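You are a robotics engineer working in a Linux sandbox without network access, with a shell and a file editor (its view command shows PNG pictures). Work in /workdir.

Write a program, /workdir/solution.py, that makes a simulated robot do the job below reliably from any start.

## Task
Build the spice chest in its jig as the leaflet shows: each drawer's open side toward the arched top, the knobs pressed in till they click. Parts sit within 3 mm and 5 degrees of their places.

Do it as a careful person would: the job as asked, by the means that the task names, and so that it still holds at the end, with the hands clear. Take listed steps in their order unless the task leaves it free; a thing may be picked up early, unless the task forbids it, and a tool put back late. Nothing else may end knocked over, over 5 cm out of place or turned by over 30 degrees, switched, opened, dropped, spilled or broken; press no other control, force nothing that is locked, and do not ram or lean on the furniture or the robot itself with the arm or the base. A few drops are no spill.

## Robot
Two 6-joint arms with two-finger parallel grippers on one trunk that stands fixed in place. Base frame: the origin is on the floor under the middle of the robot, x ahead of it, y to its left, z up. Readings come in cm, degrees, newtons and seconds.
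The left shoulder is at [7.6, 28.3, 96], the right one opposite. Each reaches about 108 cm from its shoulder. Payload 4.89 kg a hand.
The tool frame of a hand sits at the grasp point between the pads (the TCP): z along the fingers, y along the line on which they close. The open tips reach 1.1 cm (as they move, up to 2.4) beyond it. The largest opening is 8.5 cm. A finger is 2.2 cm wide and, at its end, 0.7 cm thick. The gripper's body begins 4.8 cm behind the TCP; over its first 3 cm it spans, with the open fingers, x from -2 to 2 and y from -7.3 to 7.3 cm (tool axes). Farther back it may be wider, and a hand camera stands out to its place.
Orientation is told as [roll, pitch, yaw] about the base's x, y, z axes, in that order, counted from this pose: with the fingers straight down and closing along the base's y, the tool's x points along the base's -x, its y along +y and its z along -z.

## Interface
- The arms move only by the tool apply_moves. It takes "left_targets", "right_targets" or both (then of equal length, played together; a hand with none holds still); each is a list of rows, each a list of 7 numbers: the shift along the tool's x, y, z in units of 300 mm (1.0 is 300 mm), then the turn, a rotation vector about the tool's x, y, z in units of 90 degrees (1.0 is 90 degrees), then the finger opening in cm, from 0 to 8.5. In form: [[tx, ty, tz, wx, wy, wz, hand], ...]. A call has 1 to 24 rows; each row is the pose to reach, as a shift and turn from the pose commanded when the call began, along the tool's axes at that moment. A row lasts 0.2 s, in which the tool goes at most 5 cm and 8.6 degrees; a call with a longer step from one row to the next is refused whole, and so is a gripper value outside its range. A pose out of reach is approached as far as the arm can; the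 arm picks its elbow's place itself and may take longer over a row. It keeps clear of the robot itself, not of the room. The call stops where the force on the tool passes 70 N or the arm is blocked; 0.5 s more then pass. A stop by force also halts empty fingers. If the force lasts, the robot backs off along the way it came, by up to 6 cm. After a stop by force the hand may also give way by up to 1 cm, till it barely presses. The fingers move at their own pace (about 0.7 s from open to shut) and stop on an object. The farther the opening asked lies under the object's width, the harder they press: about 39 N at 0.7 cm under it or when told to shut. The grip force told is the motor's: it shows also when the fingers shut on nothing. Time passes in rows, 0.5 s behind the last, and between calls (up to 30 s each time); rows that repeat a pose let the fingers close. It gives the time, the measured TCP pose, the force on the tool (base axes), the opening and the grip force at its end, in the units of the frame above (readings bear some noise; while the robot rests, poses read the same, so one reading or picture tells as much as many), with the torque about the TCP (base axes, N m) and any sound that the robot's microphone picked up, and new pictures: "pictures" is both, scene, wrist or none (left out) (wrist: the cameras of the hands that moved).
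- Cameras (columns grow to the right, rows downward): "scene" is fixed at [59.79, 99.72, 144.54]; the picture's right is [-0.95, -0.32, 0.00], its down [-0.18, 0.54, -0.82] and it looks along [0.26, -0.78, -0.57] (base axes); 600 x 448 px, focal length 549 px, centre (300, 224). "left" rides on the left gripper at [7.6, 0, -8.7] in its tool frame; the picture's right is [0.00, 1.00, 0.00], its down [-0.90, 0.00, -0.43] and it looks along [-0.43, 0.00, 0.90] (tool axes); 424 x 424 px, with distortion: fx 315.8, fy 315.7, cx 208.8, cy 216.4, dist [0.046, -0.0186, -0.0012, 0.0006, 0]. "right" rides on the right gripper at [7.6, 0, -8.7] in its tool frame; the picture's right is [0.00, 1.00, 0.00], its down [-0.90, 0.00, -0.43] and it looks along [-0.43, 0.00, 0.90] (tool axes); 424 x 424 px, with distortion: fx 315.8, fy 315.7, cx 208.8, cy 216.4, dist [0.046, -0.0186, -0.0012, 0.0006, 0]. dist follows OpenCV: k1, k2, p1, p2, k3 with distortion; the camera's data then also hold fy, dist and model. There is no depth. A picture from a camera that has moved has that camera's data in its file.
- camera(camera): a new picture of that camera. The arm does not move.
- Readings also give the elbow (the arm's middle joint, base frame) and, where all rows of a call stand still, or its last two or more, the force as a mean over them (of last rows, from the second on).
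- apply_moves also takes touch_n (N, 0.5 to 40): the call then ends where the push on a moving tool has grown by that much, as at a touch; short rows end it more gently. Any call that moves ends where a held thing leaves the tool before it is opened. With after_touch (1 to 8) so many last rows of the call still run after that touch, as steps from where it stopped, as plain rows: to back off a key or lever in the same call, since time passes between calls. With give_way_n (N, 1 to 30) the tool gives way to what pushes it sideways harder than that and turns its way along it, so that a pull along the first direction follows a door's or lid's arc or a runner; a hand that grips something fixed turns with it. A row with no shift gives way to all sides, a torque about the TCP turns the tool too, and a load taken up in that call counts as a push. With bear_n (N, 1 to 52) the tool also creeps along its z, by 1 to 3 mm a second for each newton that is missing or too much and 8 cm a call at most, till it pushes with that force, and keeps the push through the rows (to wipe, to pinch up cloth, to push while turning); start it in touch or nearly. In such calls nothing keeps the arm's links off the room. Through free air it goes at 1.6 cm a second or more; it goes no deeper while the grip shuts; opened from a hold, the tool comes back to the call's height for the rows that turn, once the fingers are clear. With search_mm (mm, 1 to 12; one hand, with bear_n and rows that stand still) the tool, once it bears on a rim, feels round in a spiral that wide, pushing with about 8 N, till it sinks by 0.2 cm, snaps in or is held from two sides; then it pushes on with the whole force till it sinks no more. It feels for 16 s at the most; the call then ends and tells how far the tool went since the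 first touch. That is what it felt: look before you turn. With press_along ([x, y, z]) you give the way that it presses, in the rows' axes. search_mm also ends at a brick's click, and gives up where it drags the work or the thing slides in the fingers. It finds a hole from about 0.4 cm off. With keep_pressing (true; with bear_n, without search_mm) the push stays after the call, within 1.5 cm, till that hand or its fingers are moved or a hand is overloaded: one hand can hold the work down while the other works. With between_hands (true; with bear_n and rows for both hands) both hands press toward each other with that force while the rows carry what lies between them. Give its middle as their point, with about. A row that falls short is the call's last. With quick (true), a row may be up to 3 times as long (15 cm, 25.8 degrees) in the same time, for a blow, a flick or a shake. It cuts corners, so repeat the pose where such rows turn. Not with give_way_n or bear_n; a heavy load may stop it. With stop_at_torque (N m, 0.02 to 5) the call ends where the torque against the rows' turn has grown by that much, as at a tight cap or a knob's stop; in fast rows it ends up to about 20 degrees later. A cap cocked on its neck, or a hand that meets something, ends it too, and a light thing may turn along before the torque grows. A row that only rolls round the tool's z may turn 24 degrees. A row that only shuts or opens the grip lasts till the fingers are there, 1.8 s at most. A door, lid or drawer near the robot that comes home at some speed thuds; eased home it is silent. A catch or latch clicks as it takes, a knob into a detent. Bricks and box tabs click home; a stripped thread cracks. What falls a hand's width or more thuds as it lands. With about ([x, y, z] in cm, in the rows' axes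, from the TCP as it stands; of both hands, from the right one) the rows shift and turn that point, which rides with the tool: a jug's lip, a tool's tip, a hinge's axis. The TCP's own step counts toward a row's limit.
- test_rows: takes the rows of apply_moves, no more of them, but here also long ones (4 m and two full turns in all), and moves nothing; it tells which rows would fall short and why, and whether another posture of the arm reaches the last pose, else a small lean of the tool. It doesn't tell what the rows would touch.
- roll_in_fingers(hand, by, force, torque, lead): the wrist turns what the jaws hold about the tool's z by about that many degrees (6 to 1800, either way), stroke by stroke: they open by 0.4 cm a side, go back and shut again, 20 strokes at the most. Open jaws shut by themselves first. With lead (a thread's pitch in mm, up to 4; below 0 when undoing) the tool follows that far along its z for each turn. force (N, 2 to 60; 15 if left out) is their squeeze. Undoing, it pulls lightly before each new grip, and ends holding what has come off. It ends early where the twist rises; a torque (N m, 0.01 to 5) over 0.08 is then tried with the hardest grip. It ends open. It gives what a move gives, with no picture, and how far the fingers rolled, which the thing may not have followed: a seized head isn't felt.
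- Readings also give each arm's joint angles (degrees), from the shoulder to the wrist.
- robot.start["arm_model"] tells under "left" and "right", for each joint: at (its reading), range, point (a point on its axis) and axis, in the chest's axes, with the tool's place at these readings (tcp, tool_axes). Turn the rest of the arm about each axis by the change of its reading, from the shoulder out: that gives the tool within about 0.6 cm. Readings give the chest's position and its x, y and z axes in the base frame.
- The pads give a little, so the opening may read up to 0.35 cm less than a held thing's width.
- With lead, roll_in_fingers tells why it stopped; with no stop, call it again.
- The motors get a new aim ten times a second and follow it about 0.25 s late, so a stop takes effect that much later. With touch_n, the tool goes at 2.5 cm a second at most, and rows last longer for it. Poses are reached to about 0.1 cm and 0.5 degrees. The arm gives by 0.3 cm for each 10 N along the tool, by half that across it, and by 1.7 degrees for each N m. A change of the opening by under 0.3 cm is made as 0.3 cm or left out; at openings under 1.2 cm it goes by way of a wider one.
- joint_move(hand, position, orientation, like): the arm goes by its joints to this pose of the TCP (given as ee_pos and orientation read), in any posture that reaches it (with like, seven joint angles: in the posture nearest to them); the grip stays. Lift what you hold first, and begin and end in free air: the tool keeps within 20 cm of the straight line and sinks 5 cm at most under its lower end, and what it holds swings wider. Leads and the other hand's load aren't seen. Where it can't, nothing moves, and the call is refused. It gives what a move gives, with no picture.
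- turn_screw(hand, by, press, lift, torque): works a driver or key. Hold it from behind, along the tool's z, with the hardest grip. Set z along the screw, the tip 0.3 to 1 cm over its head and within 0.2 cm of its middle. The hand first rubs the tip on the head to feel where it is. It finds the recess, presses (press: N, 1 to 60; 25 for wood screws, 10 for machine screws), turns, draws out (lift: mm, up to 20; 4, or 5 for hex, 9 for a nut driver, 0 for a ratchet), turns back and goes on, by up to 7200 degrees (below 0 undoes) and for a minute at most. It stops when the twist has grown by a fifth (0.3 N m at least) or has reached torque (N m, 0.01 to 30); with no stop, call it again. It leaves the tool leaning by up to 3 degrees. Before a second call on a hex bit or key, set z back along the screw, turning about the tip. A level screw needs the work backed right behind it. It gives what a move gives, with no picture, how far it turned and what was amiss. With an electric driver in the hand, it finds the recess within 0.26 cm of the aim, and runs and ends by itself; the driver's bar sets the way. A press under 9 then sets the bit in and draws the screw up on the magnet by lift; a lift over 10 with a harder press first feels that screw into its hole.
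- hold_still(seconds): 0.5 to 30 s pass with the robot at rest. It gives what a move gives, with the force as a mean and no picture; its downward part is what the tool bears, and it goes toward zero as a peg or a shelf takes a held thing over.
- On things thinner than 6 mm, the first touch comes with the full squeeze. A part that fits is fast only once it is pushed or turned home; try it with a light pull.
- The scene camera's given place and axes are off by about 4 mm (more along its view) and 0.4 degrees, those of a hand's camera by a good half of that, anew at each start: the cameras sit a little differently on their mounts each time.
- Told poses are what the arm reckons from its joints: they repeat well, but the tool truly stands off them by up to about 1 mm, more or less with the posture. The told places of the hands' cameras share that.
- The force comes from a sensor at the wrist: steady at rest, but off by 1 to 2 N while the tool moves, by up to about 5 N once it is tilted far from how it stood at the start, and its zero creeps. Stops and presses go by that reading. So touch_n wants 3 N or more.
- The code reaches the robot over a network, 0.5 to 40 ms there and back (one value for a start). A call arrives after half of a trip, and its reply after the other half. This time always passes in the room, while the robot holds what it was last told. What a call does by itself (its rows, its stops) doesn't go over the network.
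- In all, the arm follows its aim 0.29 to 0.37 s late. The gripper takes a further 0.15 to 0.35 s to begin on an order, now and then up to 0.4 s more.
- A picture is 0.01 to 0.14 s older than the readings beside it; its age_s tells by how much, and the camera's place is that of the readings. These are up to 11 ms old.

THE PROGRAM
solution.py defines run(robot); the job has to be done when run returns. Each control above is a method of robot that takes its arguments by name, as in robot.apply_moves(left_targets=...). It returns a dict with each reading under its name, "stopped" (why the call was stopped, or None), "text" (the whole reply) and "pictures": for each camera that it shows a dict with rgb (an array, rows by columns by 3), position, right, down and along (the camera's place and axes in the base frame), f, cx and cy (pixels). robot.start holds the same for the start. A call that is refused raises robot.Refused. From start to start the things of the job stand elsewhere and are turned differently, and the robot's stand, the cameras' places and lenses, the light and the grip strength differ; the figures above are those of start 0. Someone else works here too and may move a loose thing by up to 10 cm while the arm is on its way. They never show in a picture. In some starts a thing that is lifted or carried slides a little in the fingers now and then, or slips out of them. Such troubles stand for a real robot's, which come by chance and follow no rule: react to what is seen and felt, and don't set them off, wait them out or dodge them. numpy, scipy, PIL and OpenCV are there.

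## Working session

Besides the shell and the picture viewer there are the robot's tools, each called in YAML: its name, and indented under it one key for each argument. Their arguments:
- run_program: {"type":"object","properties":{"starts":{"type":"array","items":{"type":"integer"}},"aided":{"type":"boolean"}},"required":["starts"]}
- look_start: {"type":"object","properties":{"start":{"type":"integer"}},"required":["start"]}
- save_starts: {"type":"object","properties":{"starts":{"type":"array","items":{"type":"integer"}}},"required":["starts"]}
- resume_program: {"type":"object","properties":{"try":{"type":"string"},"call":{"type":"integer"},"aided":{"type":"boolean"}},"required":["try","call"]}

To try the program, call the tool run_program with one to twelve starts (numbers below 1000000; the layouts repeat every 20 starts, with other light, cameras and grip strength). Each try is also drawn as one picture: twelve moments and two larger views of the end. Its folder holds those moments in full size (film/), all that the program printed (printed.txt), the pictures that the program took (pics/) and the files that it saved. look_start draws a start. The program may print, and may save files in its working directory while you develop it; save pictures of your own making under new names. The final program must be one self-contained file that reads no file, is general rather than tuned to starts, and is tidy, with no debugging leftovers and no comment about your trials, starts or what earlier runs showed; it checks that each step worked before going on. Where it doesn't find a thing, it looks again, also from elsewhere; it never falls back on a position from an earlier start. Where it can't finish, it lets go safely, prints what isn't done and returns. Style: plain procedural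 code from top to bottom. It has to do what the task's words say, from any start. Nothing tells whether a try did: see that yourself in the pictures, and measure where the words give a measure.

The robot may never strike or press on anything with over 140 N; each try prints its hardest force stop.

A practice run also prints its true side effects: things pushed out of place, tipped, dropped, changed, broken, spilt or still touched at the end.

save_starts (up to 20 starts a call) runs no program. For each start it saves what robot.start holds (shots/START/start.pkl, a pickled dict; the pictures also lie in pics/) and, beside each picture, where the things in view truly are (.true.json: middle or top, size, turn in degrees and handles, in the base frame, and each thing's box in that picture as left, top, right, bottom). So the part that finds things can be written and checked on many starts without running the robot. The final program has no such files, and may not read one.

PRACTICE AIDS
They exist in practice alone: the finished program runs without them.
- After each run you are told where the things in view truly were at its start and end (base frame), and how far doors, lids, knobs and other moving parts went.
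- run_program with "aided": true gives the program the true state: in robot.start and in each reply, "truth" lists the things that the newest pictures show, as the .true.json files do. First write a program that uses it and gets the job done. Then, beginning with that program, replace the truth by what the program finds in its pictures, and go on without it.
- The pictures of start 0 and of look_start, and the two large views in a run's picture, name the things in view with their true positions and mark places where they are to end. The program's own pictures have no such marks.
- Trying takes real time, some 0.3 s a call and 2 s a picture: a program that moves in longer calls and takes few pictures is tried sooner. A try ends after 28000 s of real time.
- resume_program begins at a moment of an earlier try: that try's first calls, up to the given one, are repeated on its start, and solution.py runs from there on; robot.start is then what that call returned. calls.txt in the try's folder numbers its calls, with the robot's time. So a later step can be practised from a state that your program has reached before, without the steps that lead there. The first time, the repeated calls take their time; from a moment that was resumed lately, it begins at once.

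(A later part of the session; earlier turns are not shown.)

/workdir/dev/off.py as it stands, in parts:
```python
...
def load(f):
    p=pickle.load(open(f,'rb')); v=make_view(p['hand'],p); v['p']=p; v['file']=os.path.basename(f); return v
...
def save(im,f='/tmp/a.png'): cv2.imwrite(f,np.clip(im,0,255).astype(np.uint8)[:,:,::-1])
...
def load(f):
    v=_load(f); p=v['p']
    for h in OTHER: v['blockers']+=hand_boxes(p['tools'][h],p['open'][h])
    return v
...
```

View /workdir/runs/057_start354/film.png

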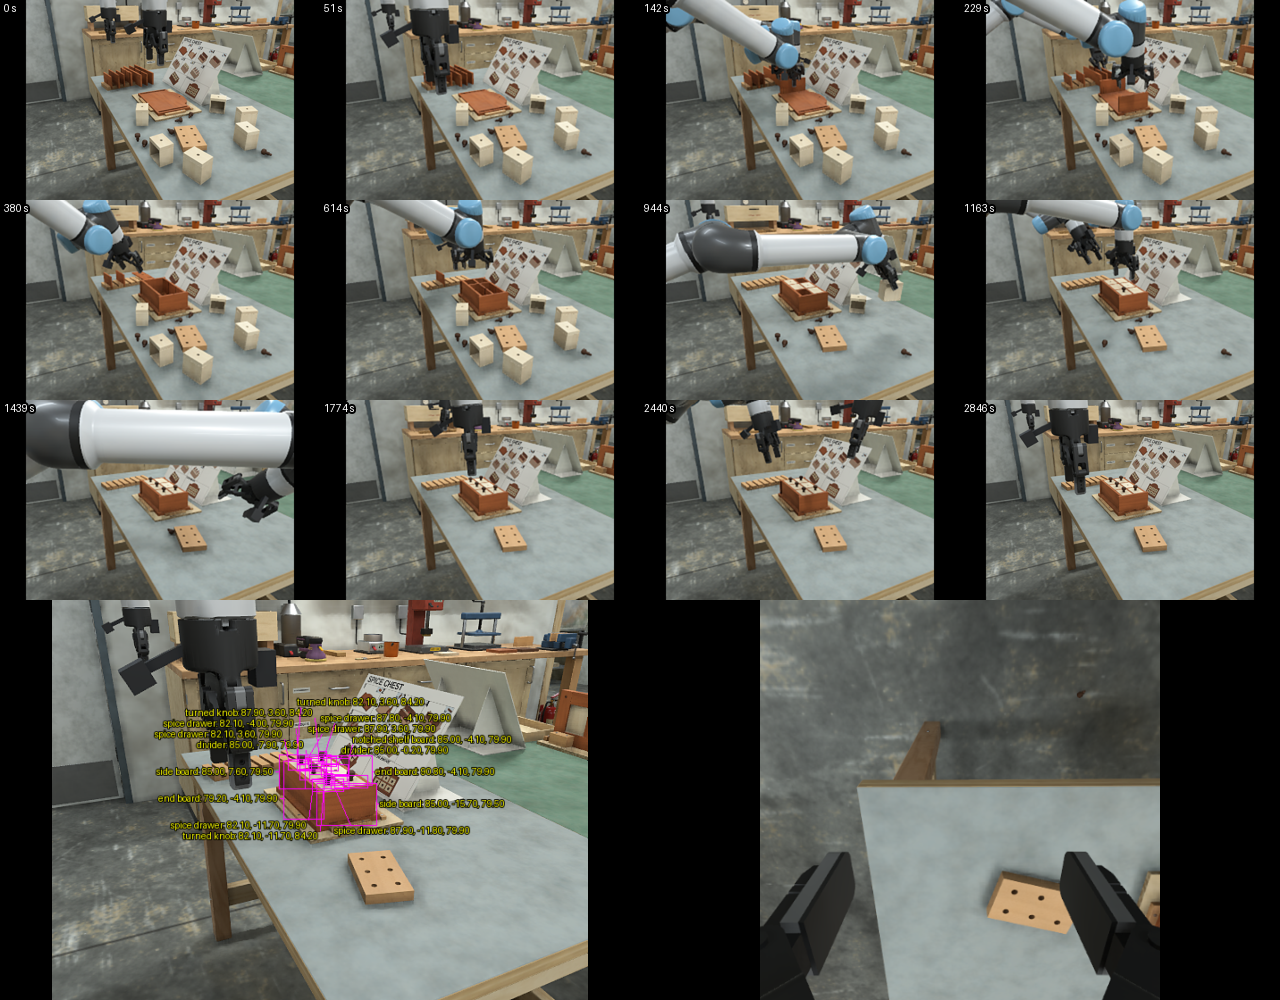

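View /workdir/runs/057_start361/film.png

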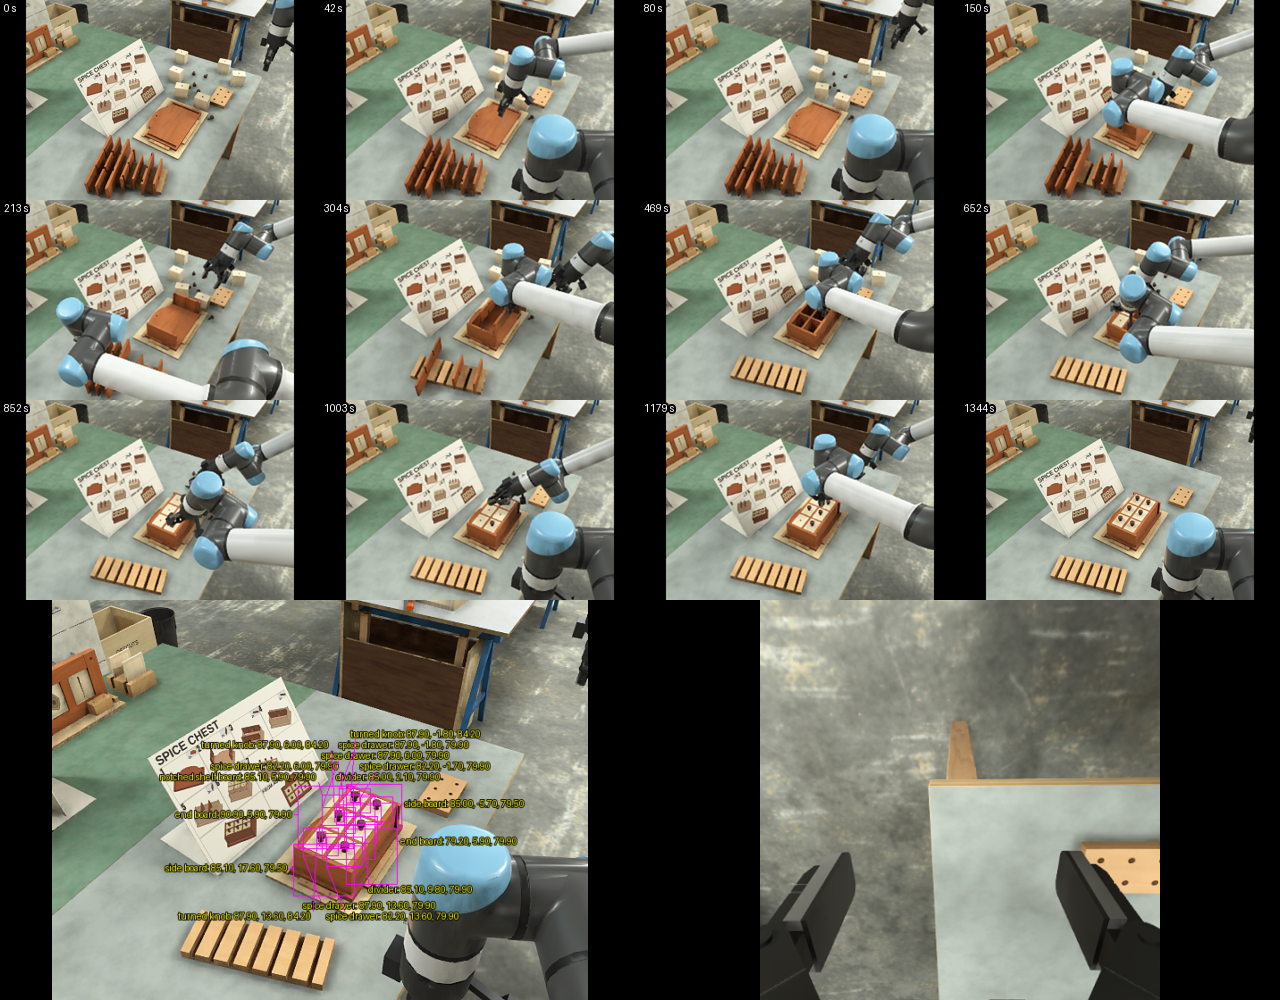

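```bash
cd /workdir; cmp solution.py dev/final_c.py && echo same; wc -l solution.py; ls runs/057_start354 | head; cat runs/057_start354/printed.txt | tail -20; sed -n '560,640p' runs/057_start354/calls.txt | cut -c1-220
```

```text
same
2262 solution.py
calls.txt
film
film.png
pics
printed.txt
solution.py
The spice chest is not finished: no knob is to be seen.
Not in place: 1 of 6 (knob).
560 1298.2 s apply_moves
561 1298.2 s camera
562 1301.1 s apply_moves
563 1306.7 s apply_moves
564 1308.1 s apply_moves
565 1308.1 s camera
566 1310.8 s apply_moves
567 1312.7 s apply_moves
568 1314.8 s apply_moves
569 1319.1 s apply_moves
570 1325.2 s apply_moves
571 1329.8 s apply_moves
572 1333.9 s apply_moves
573 1333.9 s camera
574 1333.9 s camera
575 1336.6 s apply_moves
576 1336.7 s camera
577 1336.7 s camera
578 1340.4 s apply_moves
579 1342.3 s apply_moves
580 1343.9 s apply_moves
581 1346.0 s apply_moves
582 1346.0 s camera
583 1346.0 s camera
584 1348.8 s apply_moves
585 1354.0 s apply_moves
586 1356.8 s apply_moves
587 1361.7 s apply_moves
588 1363.5 s apply_moves
589 1365.8 s apply_moves
590 1370.5 s apply_moves
591 1370.5 s camera
592 1374.2 s apply_moves
593 1374.2 s camera
594 1378.7 s apply_moves
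595 1381.2 s apply_moves
596 1381.2 s camera
597 1383.9 s apply_moves
598 1386.0 s apply_moves
599 1387.5 s apply_moves
600 1391.0 s apply_moves
601 1392.6 s apply_moves
602 1396.1 s apply_moves
603 1398.4 s apply_moves
604 1403.5 s apply_moves
605 1405.0 s apply_moves
606 1408.9 s apply_moves
607 1408.9 s camera
608 1411.6 s apply_moves
609 1411.6 s camera
610 1415.4 s apply_moves
611 1415.4 s camera
612 1425.4 s apply_moves
613 1426.3 s apply_moves
614 1426.3 s camera
615 1438.6 s apply_moves
616 1438.6 s camera
617 1446.5 s apply_moves
618 1446.5 s camera
619 1449.8 s apply_moves
620 1449.8 s camera
621 1455.1 s apply_moves
622 1457.4 s apply_moves
623 1457.4 s camera
624 1460.1 s apply_moves
625 1461.9 s apply_moves
626 1465.2 s apply_moves
627 1469.2 s apply_moves
628 1472.7 s apply_moves
629 1474.4 s apply_moves
630 1476.4 s apply_moves
631 1480.7 s apply_moves
632 1482.6 s apply_moves
633 1486.7 s apply_moves
634 1486.7 s camera
635 1490.5 s apply_moves
636 1490.5 s camera
637 1494.6 s apply_moves
638 1494.6 s camera
639 1501.4 s apply_moves
640 1501.4 s camera
```

```bash
cd /workdir; ls runs/057_start354/pics | grep png | awk -F_ '$1>=630 && $1<=690' | tr '\n' ' '
```

```text
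631_left.png 632_right.png 634_left.png 635_right.png 640_left.png 641_right.png 650_right.png 652_right.png 655_right.png 666_right.png 668_right.png 670_right.png 673_right.png 676_right.png 678_right.png 680_right.png 683_right.png 
```

```bash
cd /workdir; python3 - <<'E'
from PIL import Image, ImageDraw
import glob, json
names=['650','652','655','666','668','670','673','676']
W=Image.new('RGB',(424*4,424*2))
for i,n in enumerate(names):
    f=f'runs/057_start354/pics/{n}_right.png'
    im=Image.open(f).convert('RGB')
    d=ImageDraw.Draw(im); d.text((5,5),n,fill=(255,0,0))
    W.paste(im,((i%4)*424,(i//4)*424))
    try:
        j=json.load(open(f.replace('.png','.json'))); print(n,{k:j[k] for k in j if k in('position','along','time')})
    except Exception as e: print(n,e)
W.save('/tmp/knob354.png')
E
```

```text
650 {'position': [85.05, -26.26, 93.69], 'along': [0.251, 0.2342, -0.9393]}
652 {'position': [93.7, -36.43, 87.75], 'along': [-0.1837, 0.7428, -0.6438]}
655 {'position': [91.11, -28.02, 90.04], 'along': [-0.051, 0.3292, -0.9429]}
666 {'position': [71.18, -15.88, 104.75], 'along': [0.5517, -0.171, -0.8163]}
668 {'position': [75.83, -35.51, 104.71], 'along': [0.4165, 0.4061, -0.8134]}
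670 {'position': [89.64, -38.81, 106.38], 'along': [0.007, 0.5037, -0.8639]}
673 {'position': [75.96, 4.3, 112.25], 'along': [0.3056, -0.565, -0.7665]}
676 {'position': [80.5, -62.58, 95.82], 'along': [0.2047, 0.8898, -0.4081]}
```

View /tmp/knob354.png

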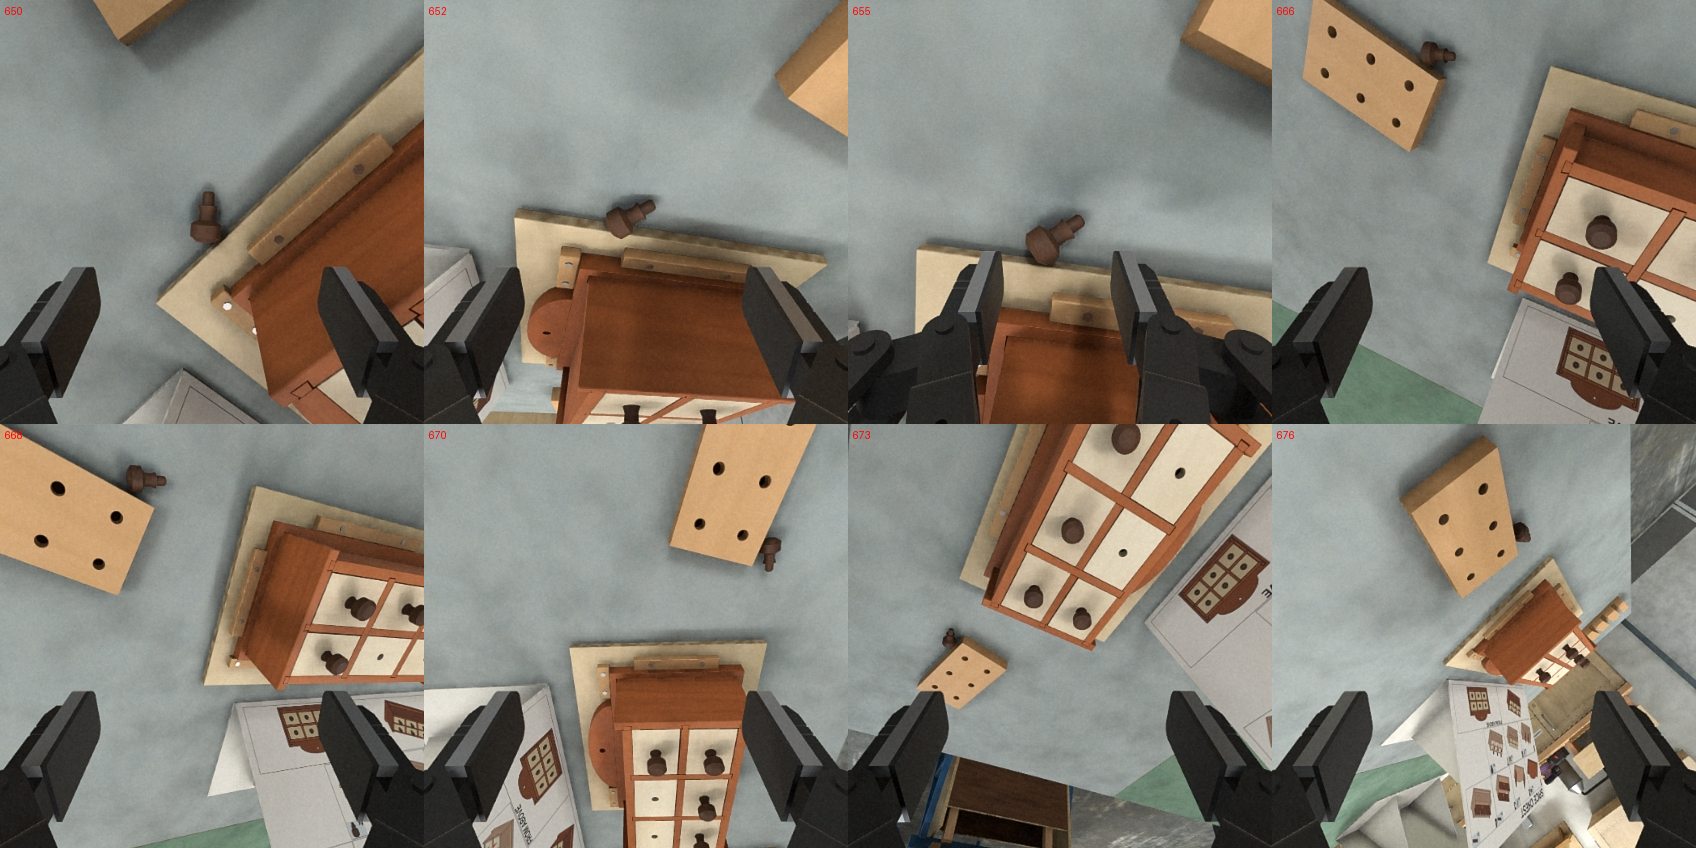

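```bash
cd /workdir; python3 - <<'E'
from PIL import Image, ImageDraw
import glob, json, os
fs=sorted(glob.glob('runs/057_start354/pics/*.png'))
fs=[f for f in fs if 585<=int(os.path.basename(f).split('_')[0])<=641]
print([os.path.basename(f) for f in fs])
fs=fs[-12:]
W=Image.new('RGB',(424*4,424*3))
for i,f in enumerate(fs):
    im=Image.open(f).convert('RGB').resize((424,424))
    d=ImageDraw.Draw(im); d.text((5,5),os.path.basename(f),fill=(255,0,0))
    W.paste(im,((i%4)*424,(i//4)*424))
W.save('/tmp/knob354b.png')
E
```

```text
['587_right.png', '589_right.png', '592_right.png', '599_left.png', '600_right.png', '602_left.png', '603_right.png', '608_left.png', '609_right.png', '617_right.png', '619_right.png', '623_right.png', '631_left.png', '632_right.png', '634_left.png', '635_right.png', '640_left.png', '641_right.png']
```

View /tmp/knob354b.png

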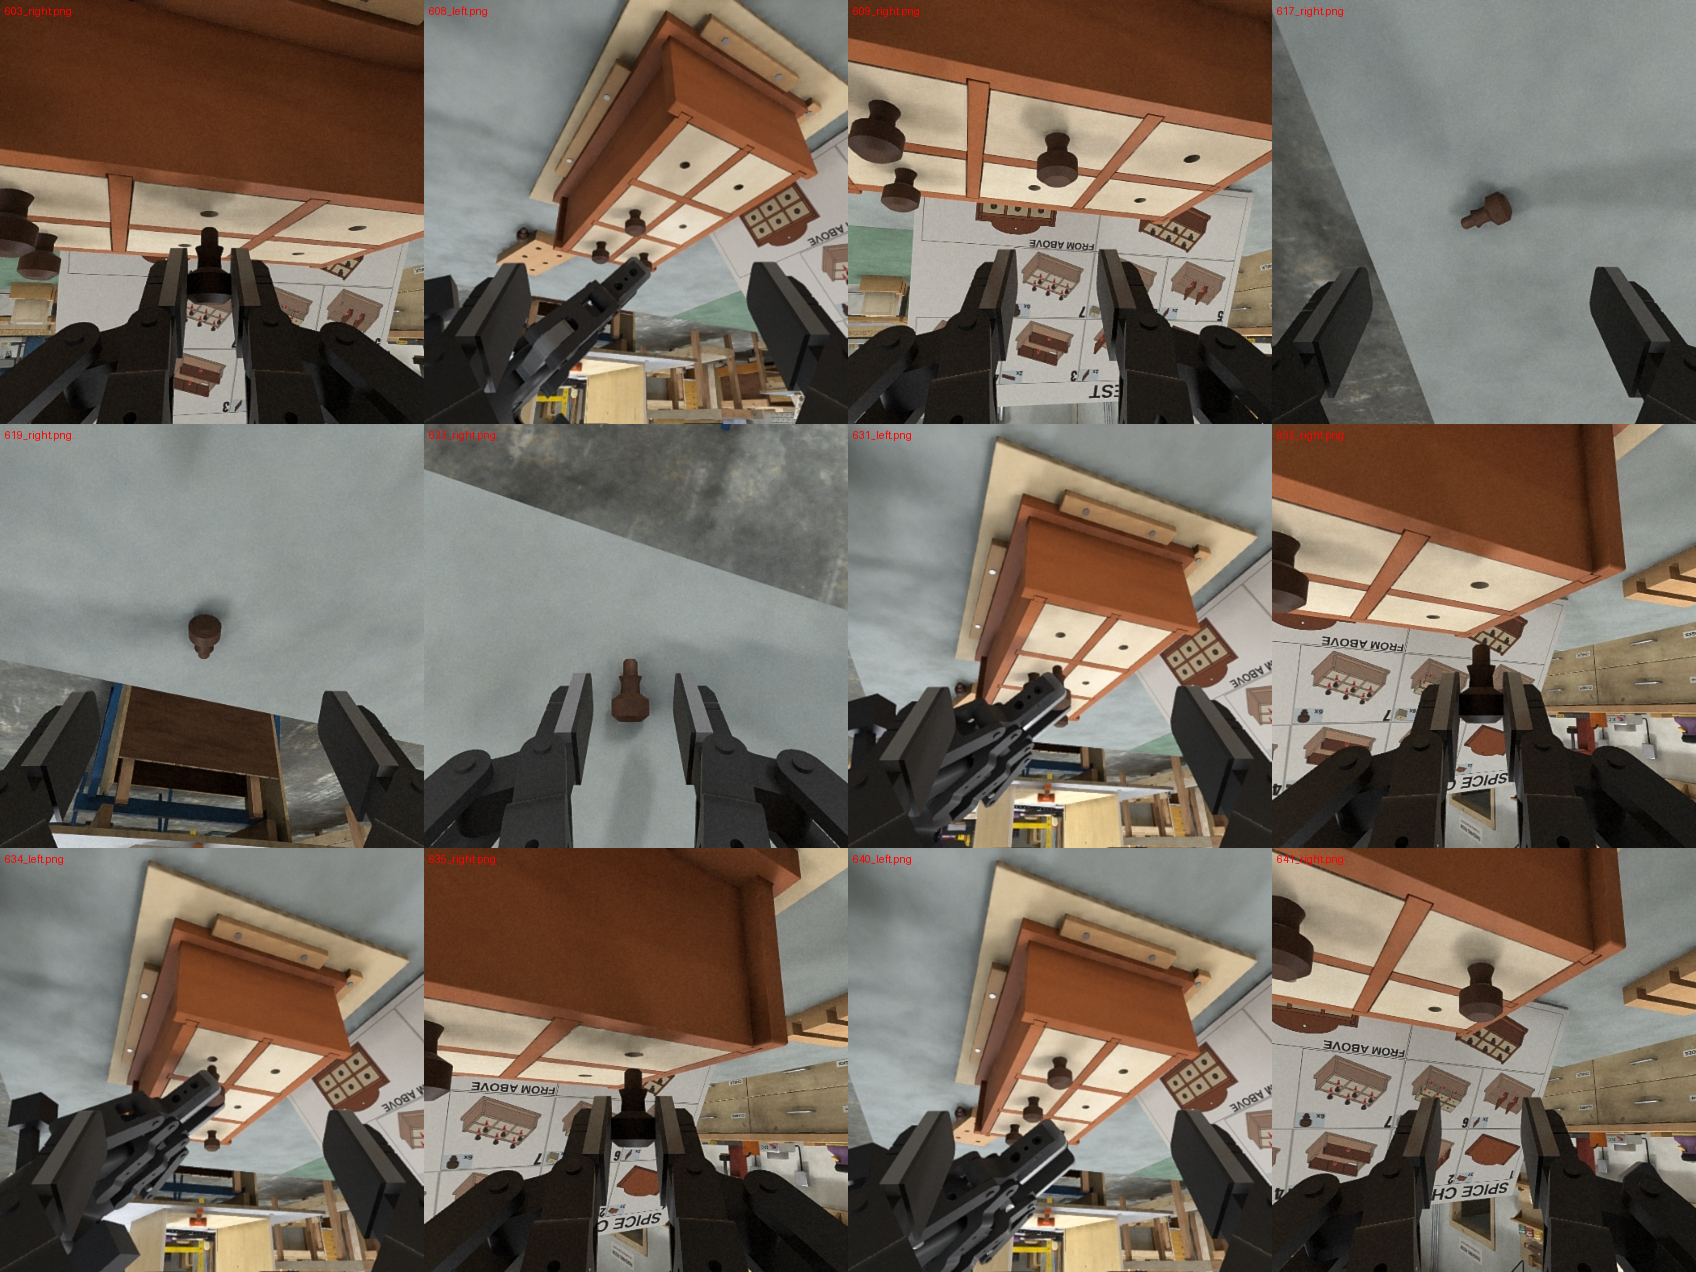

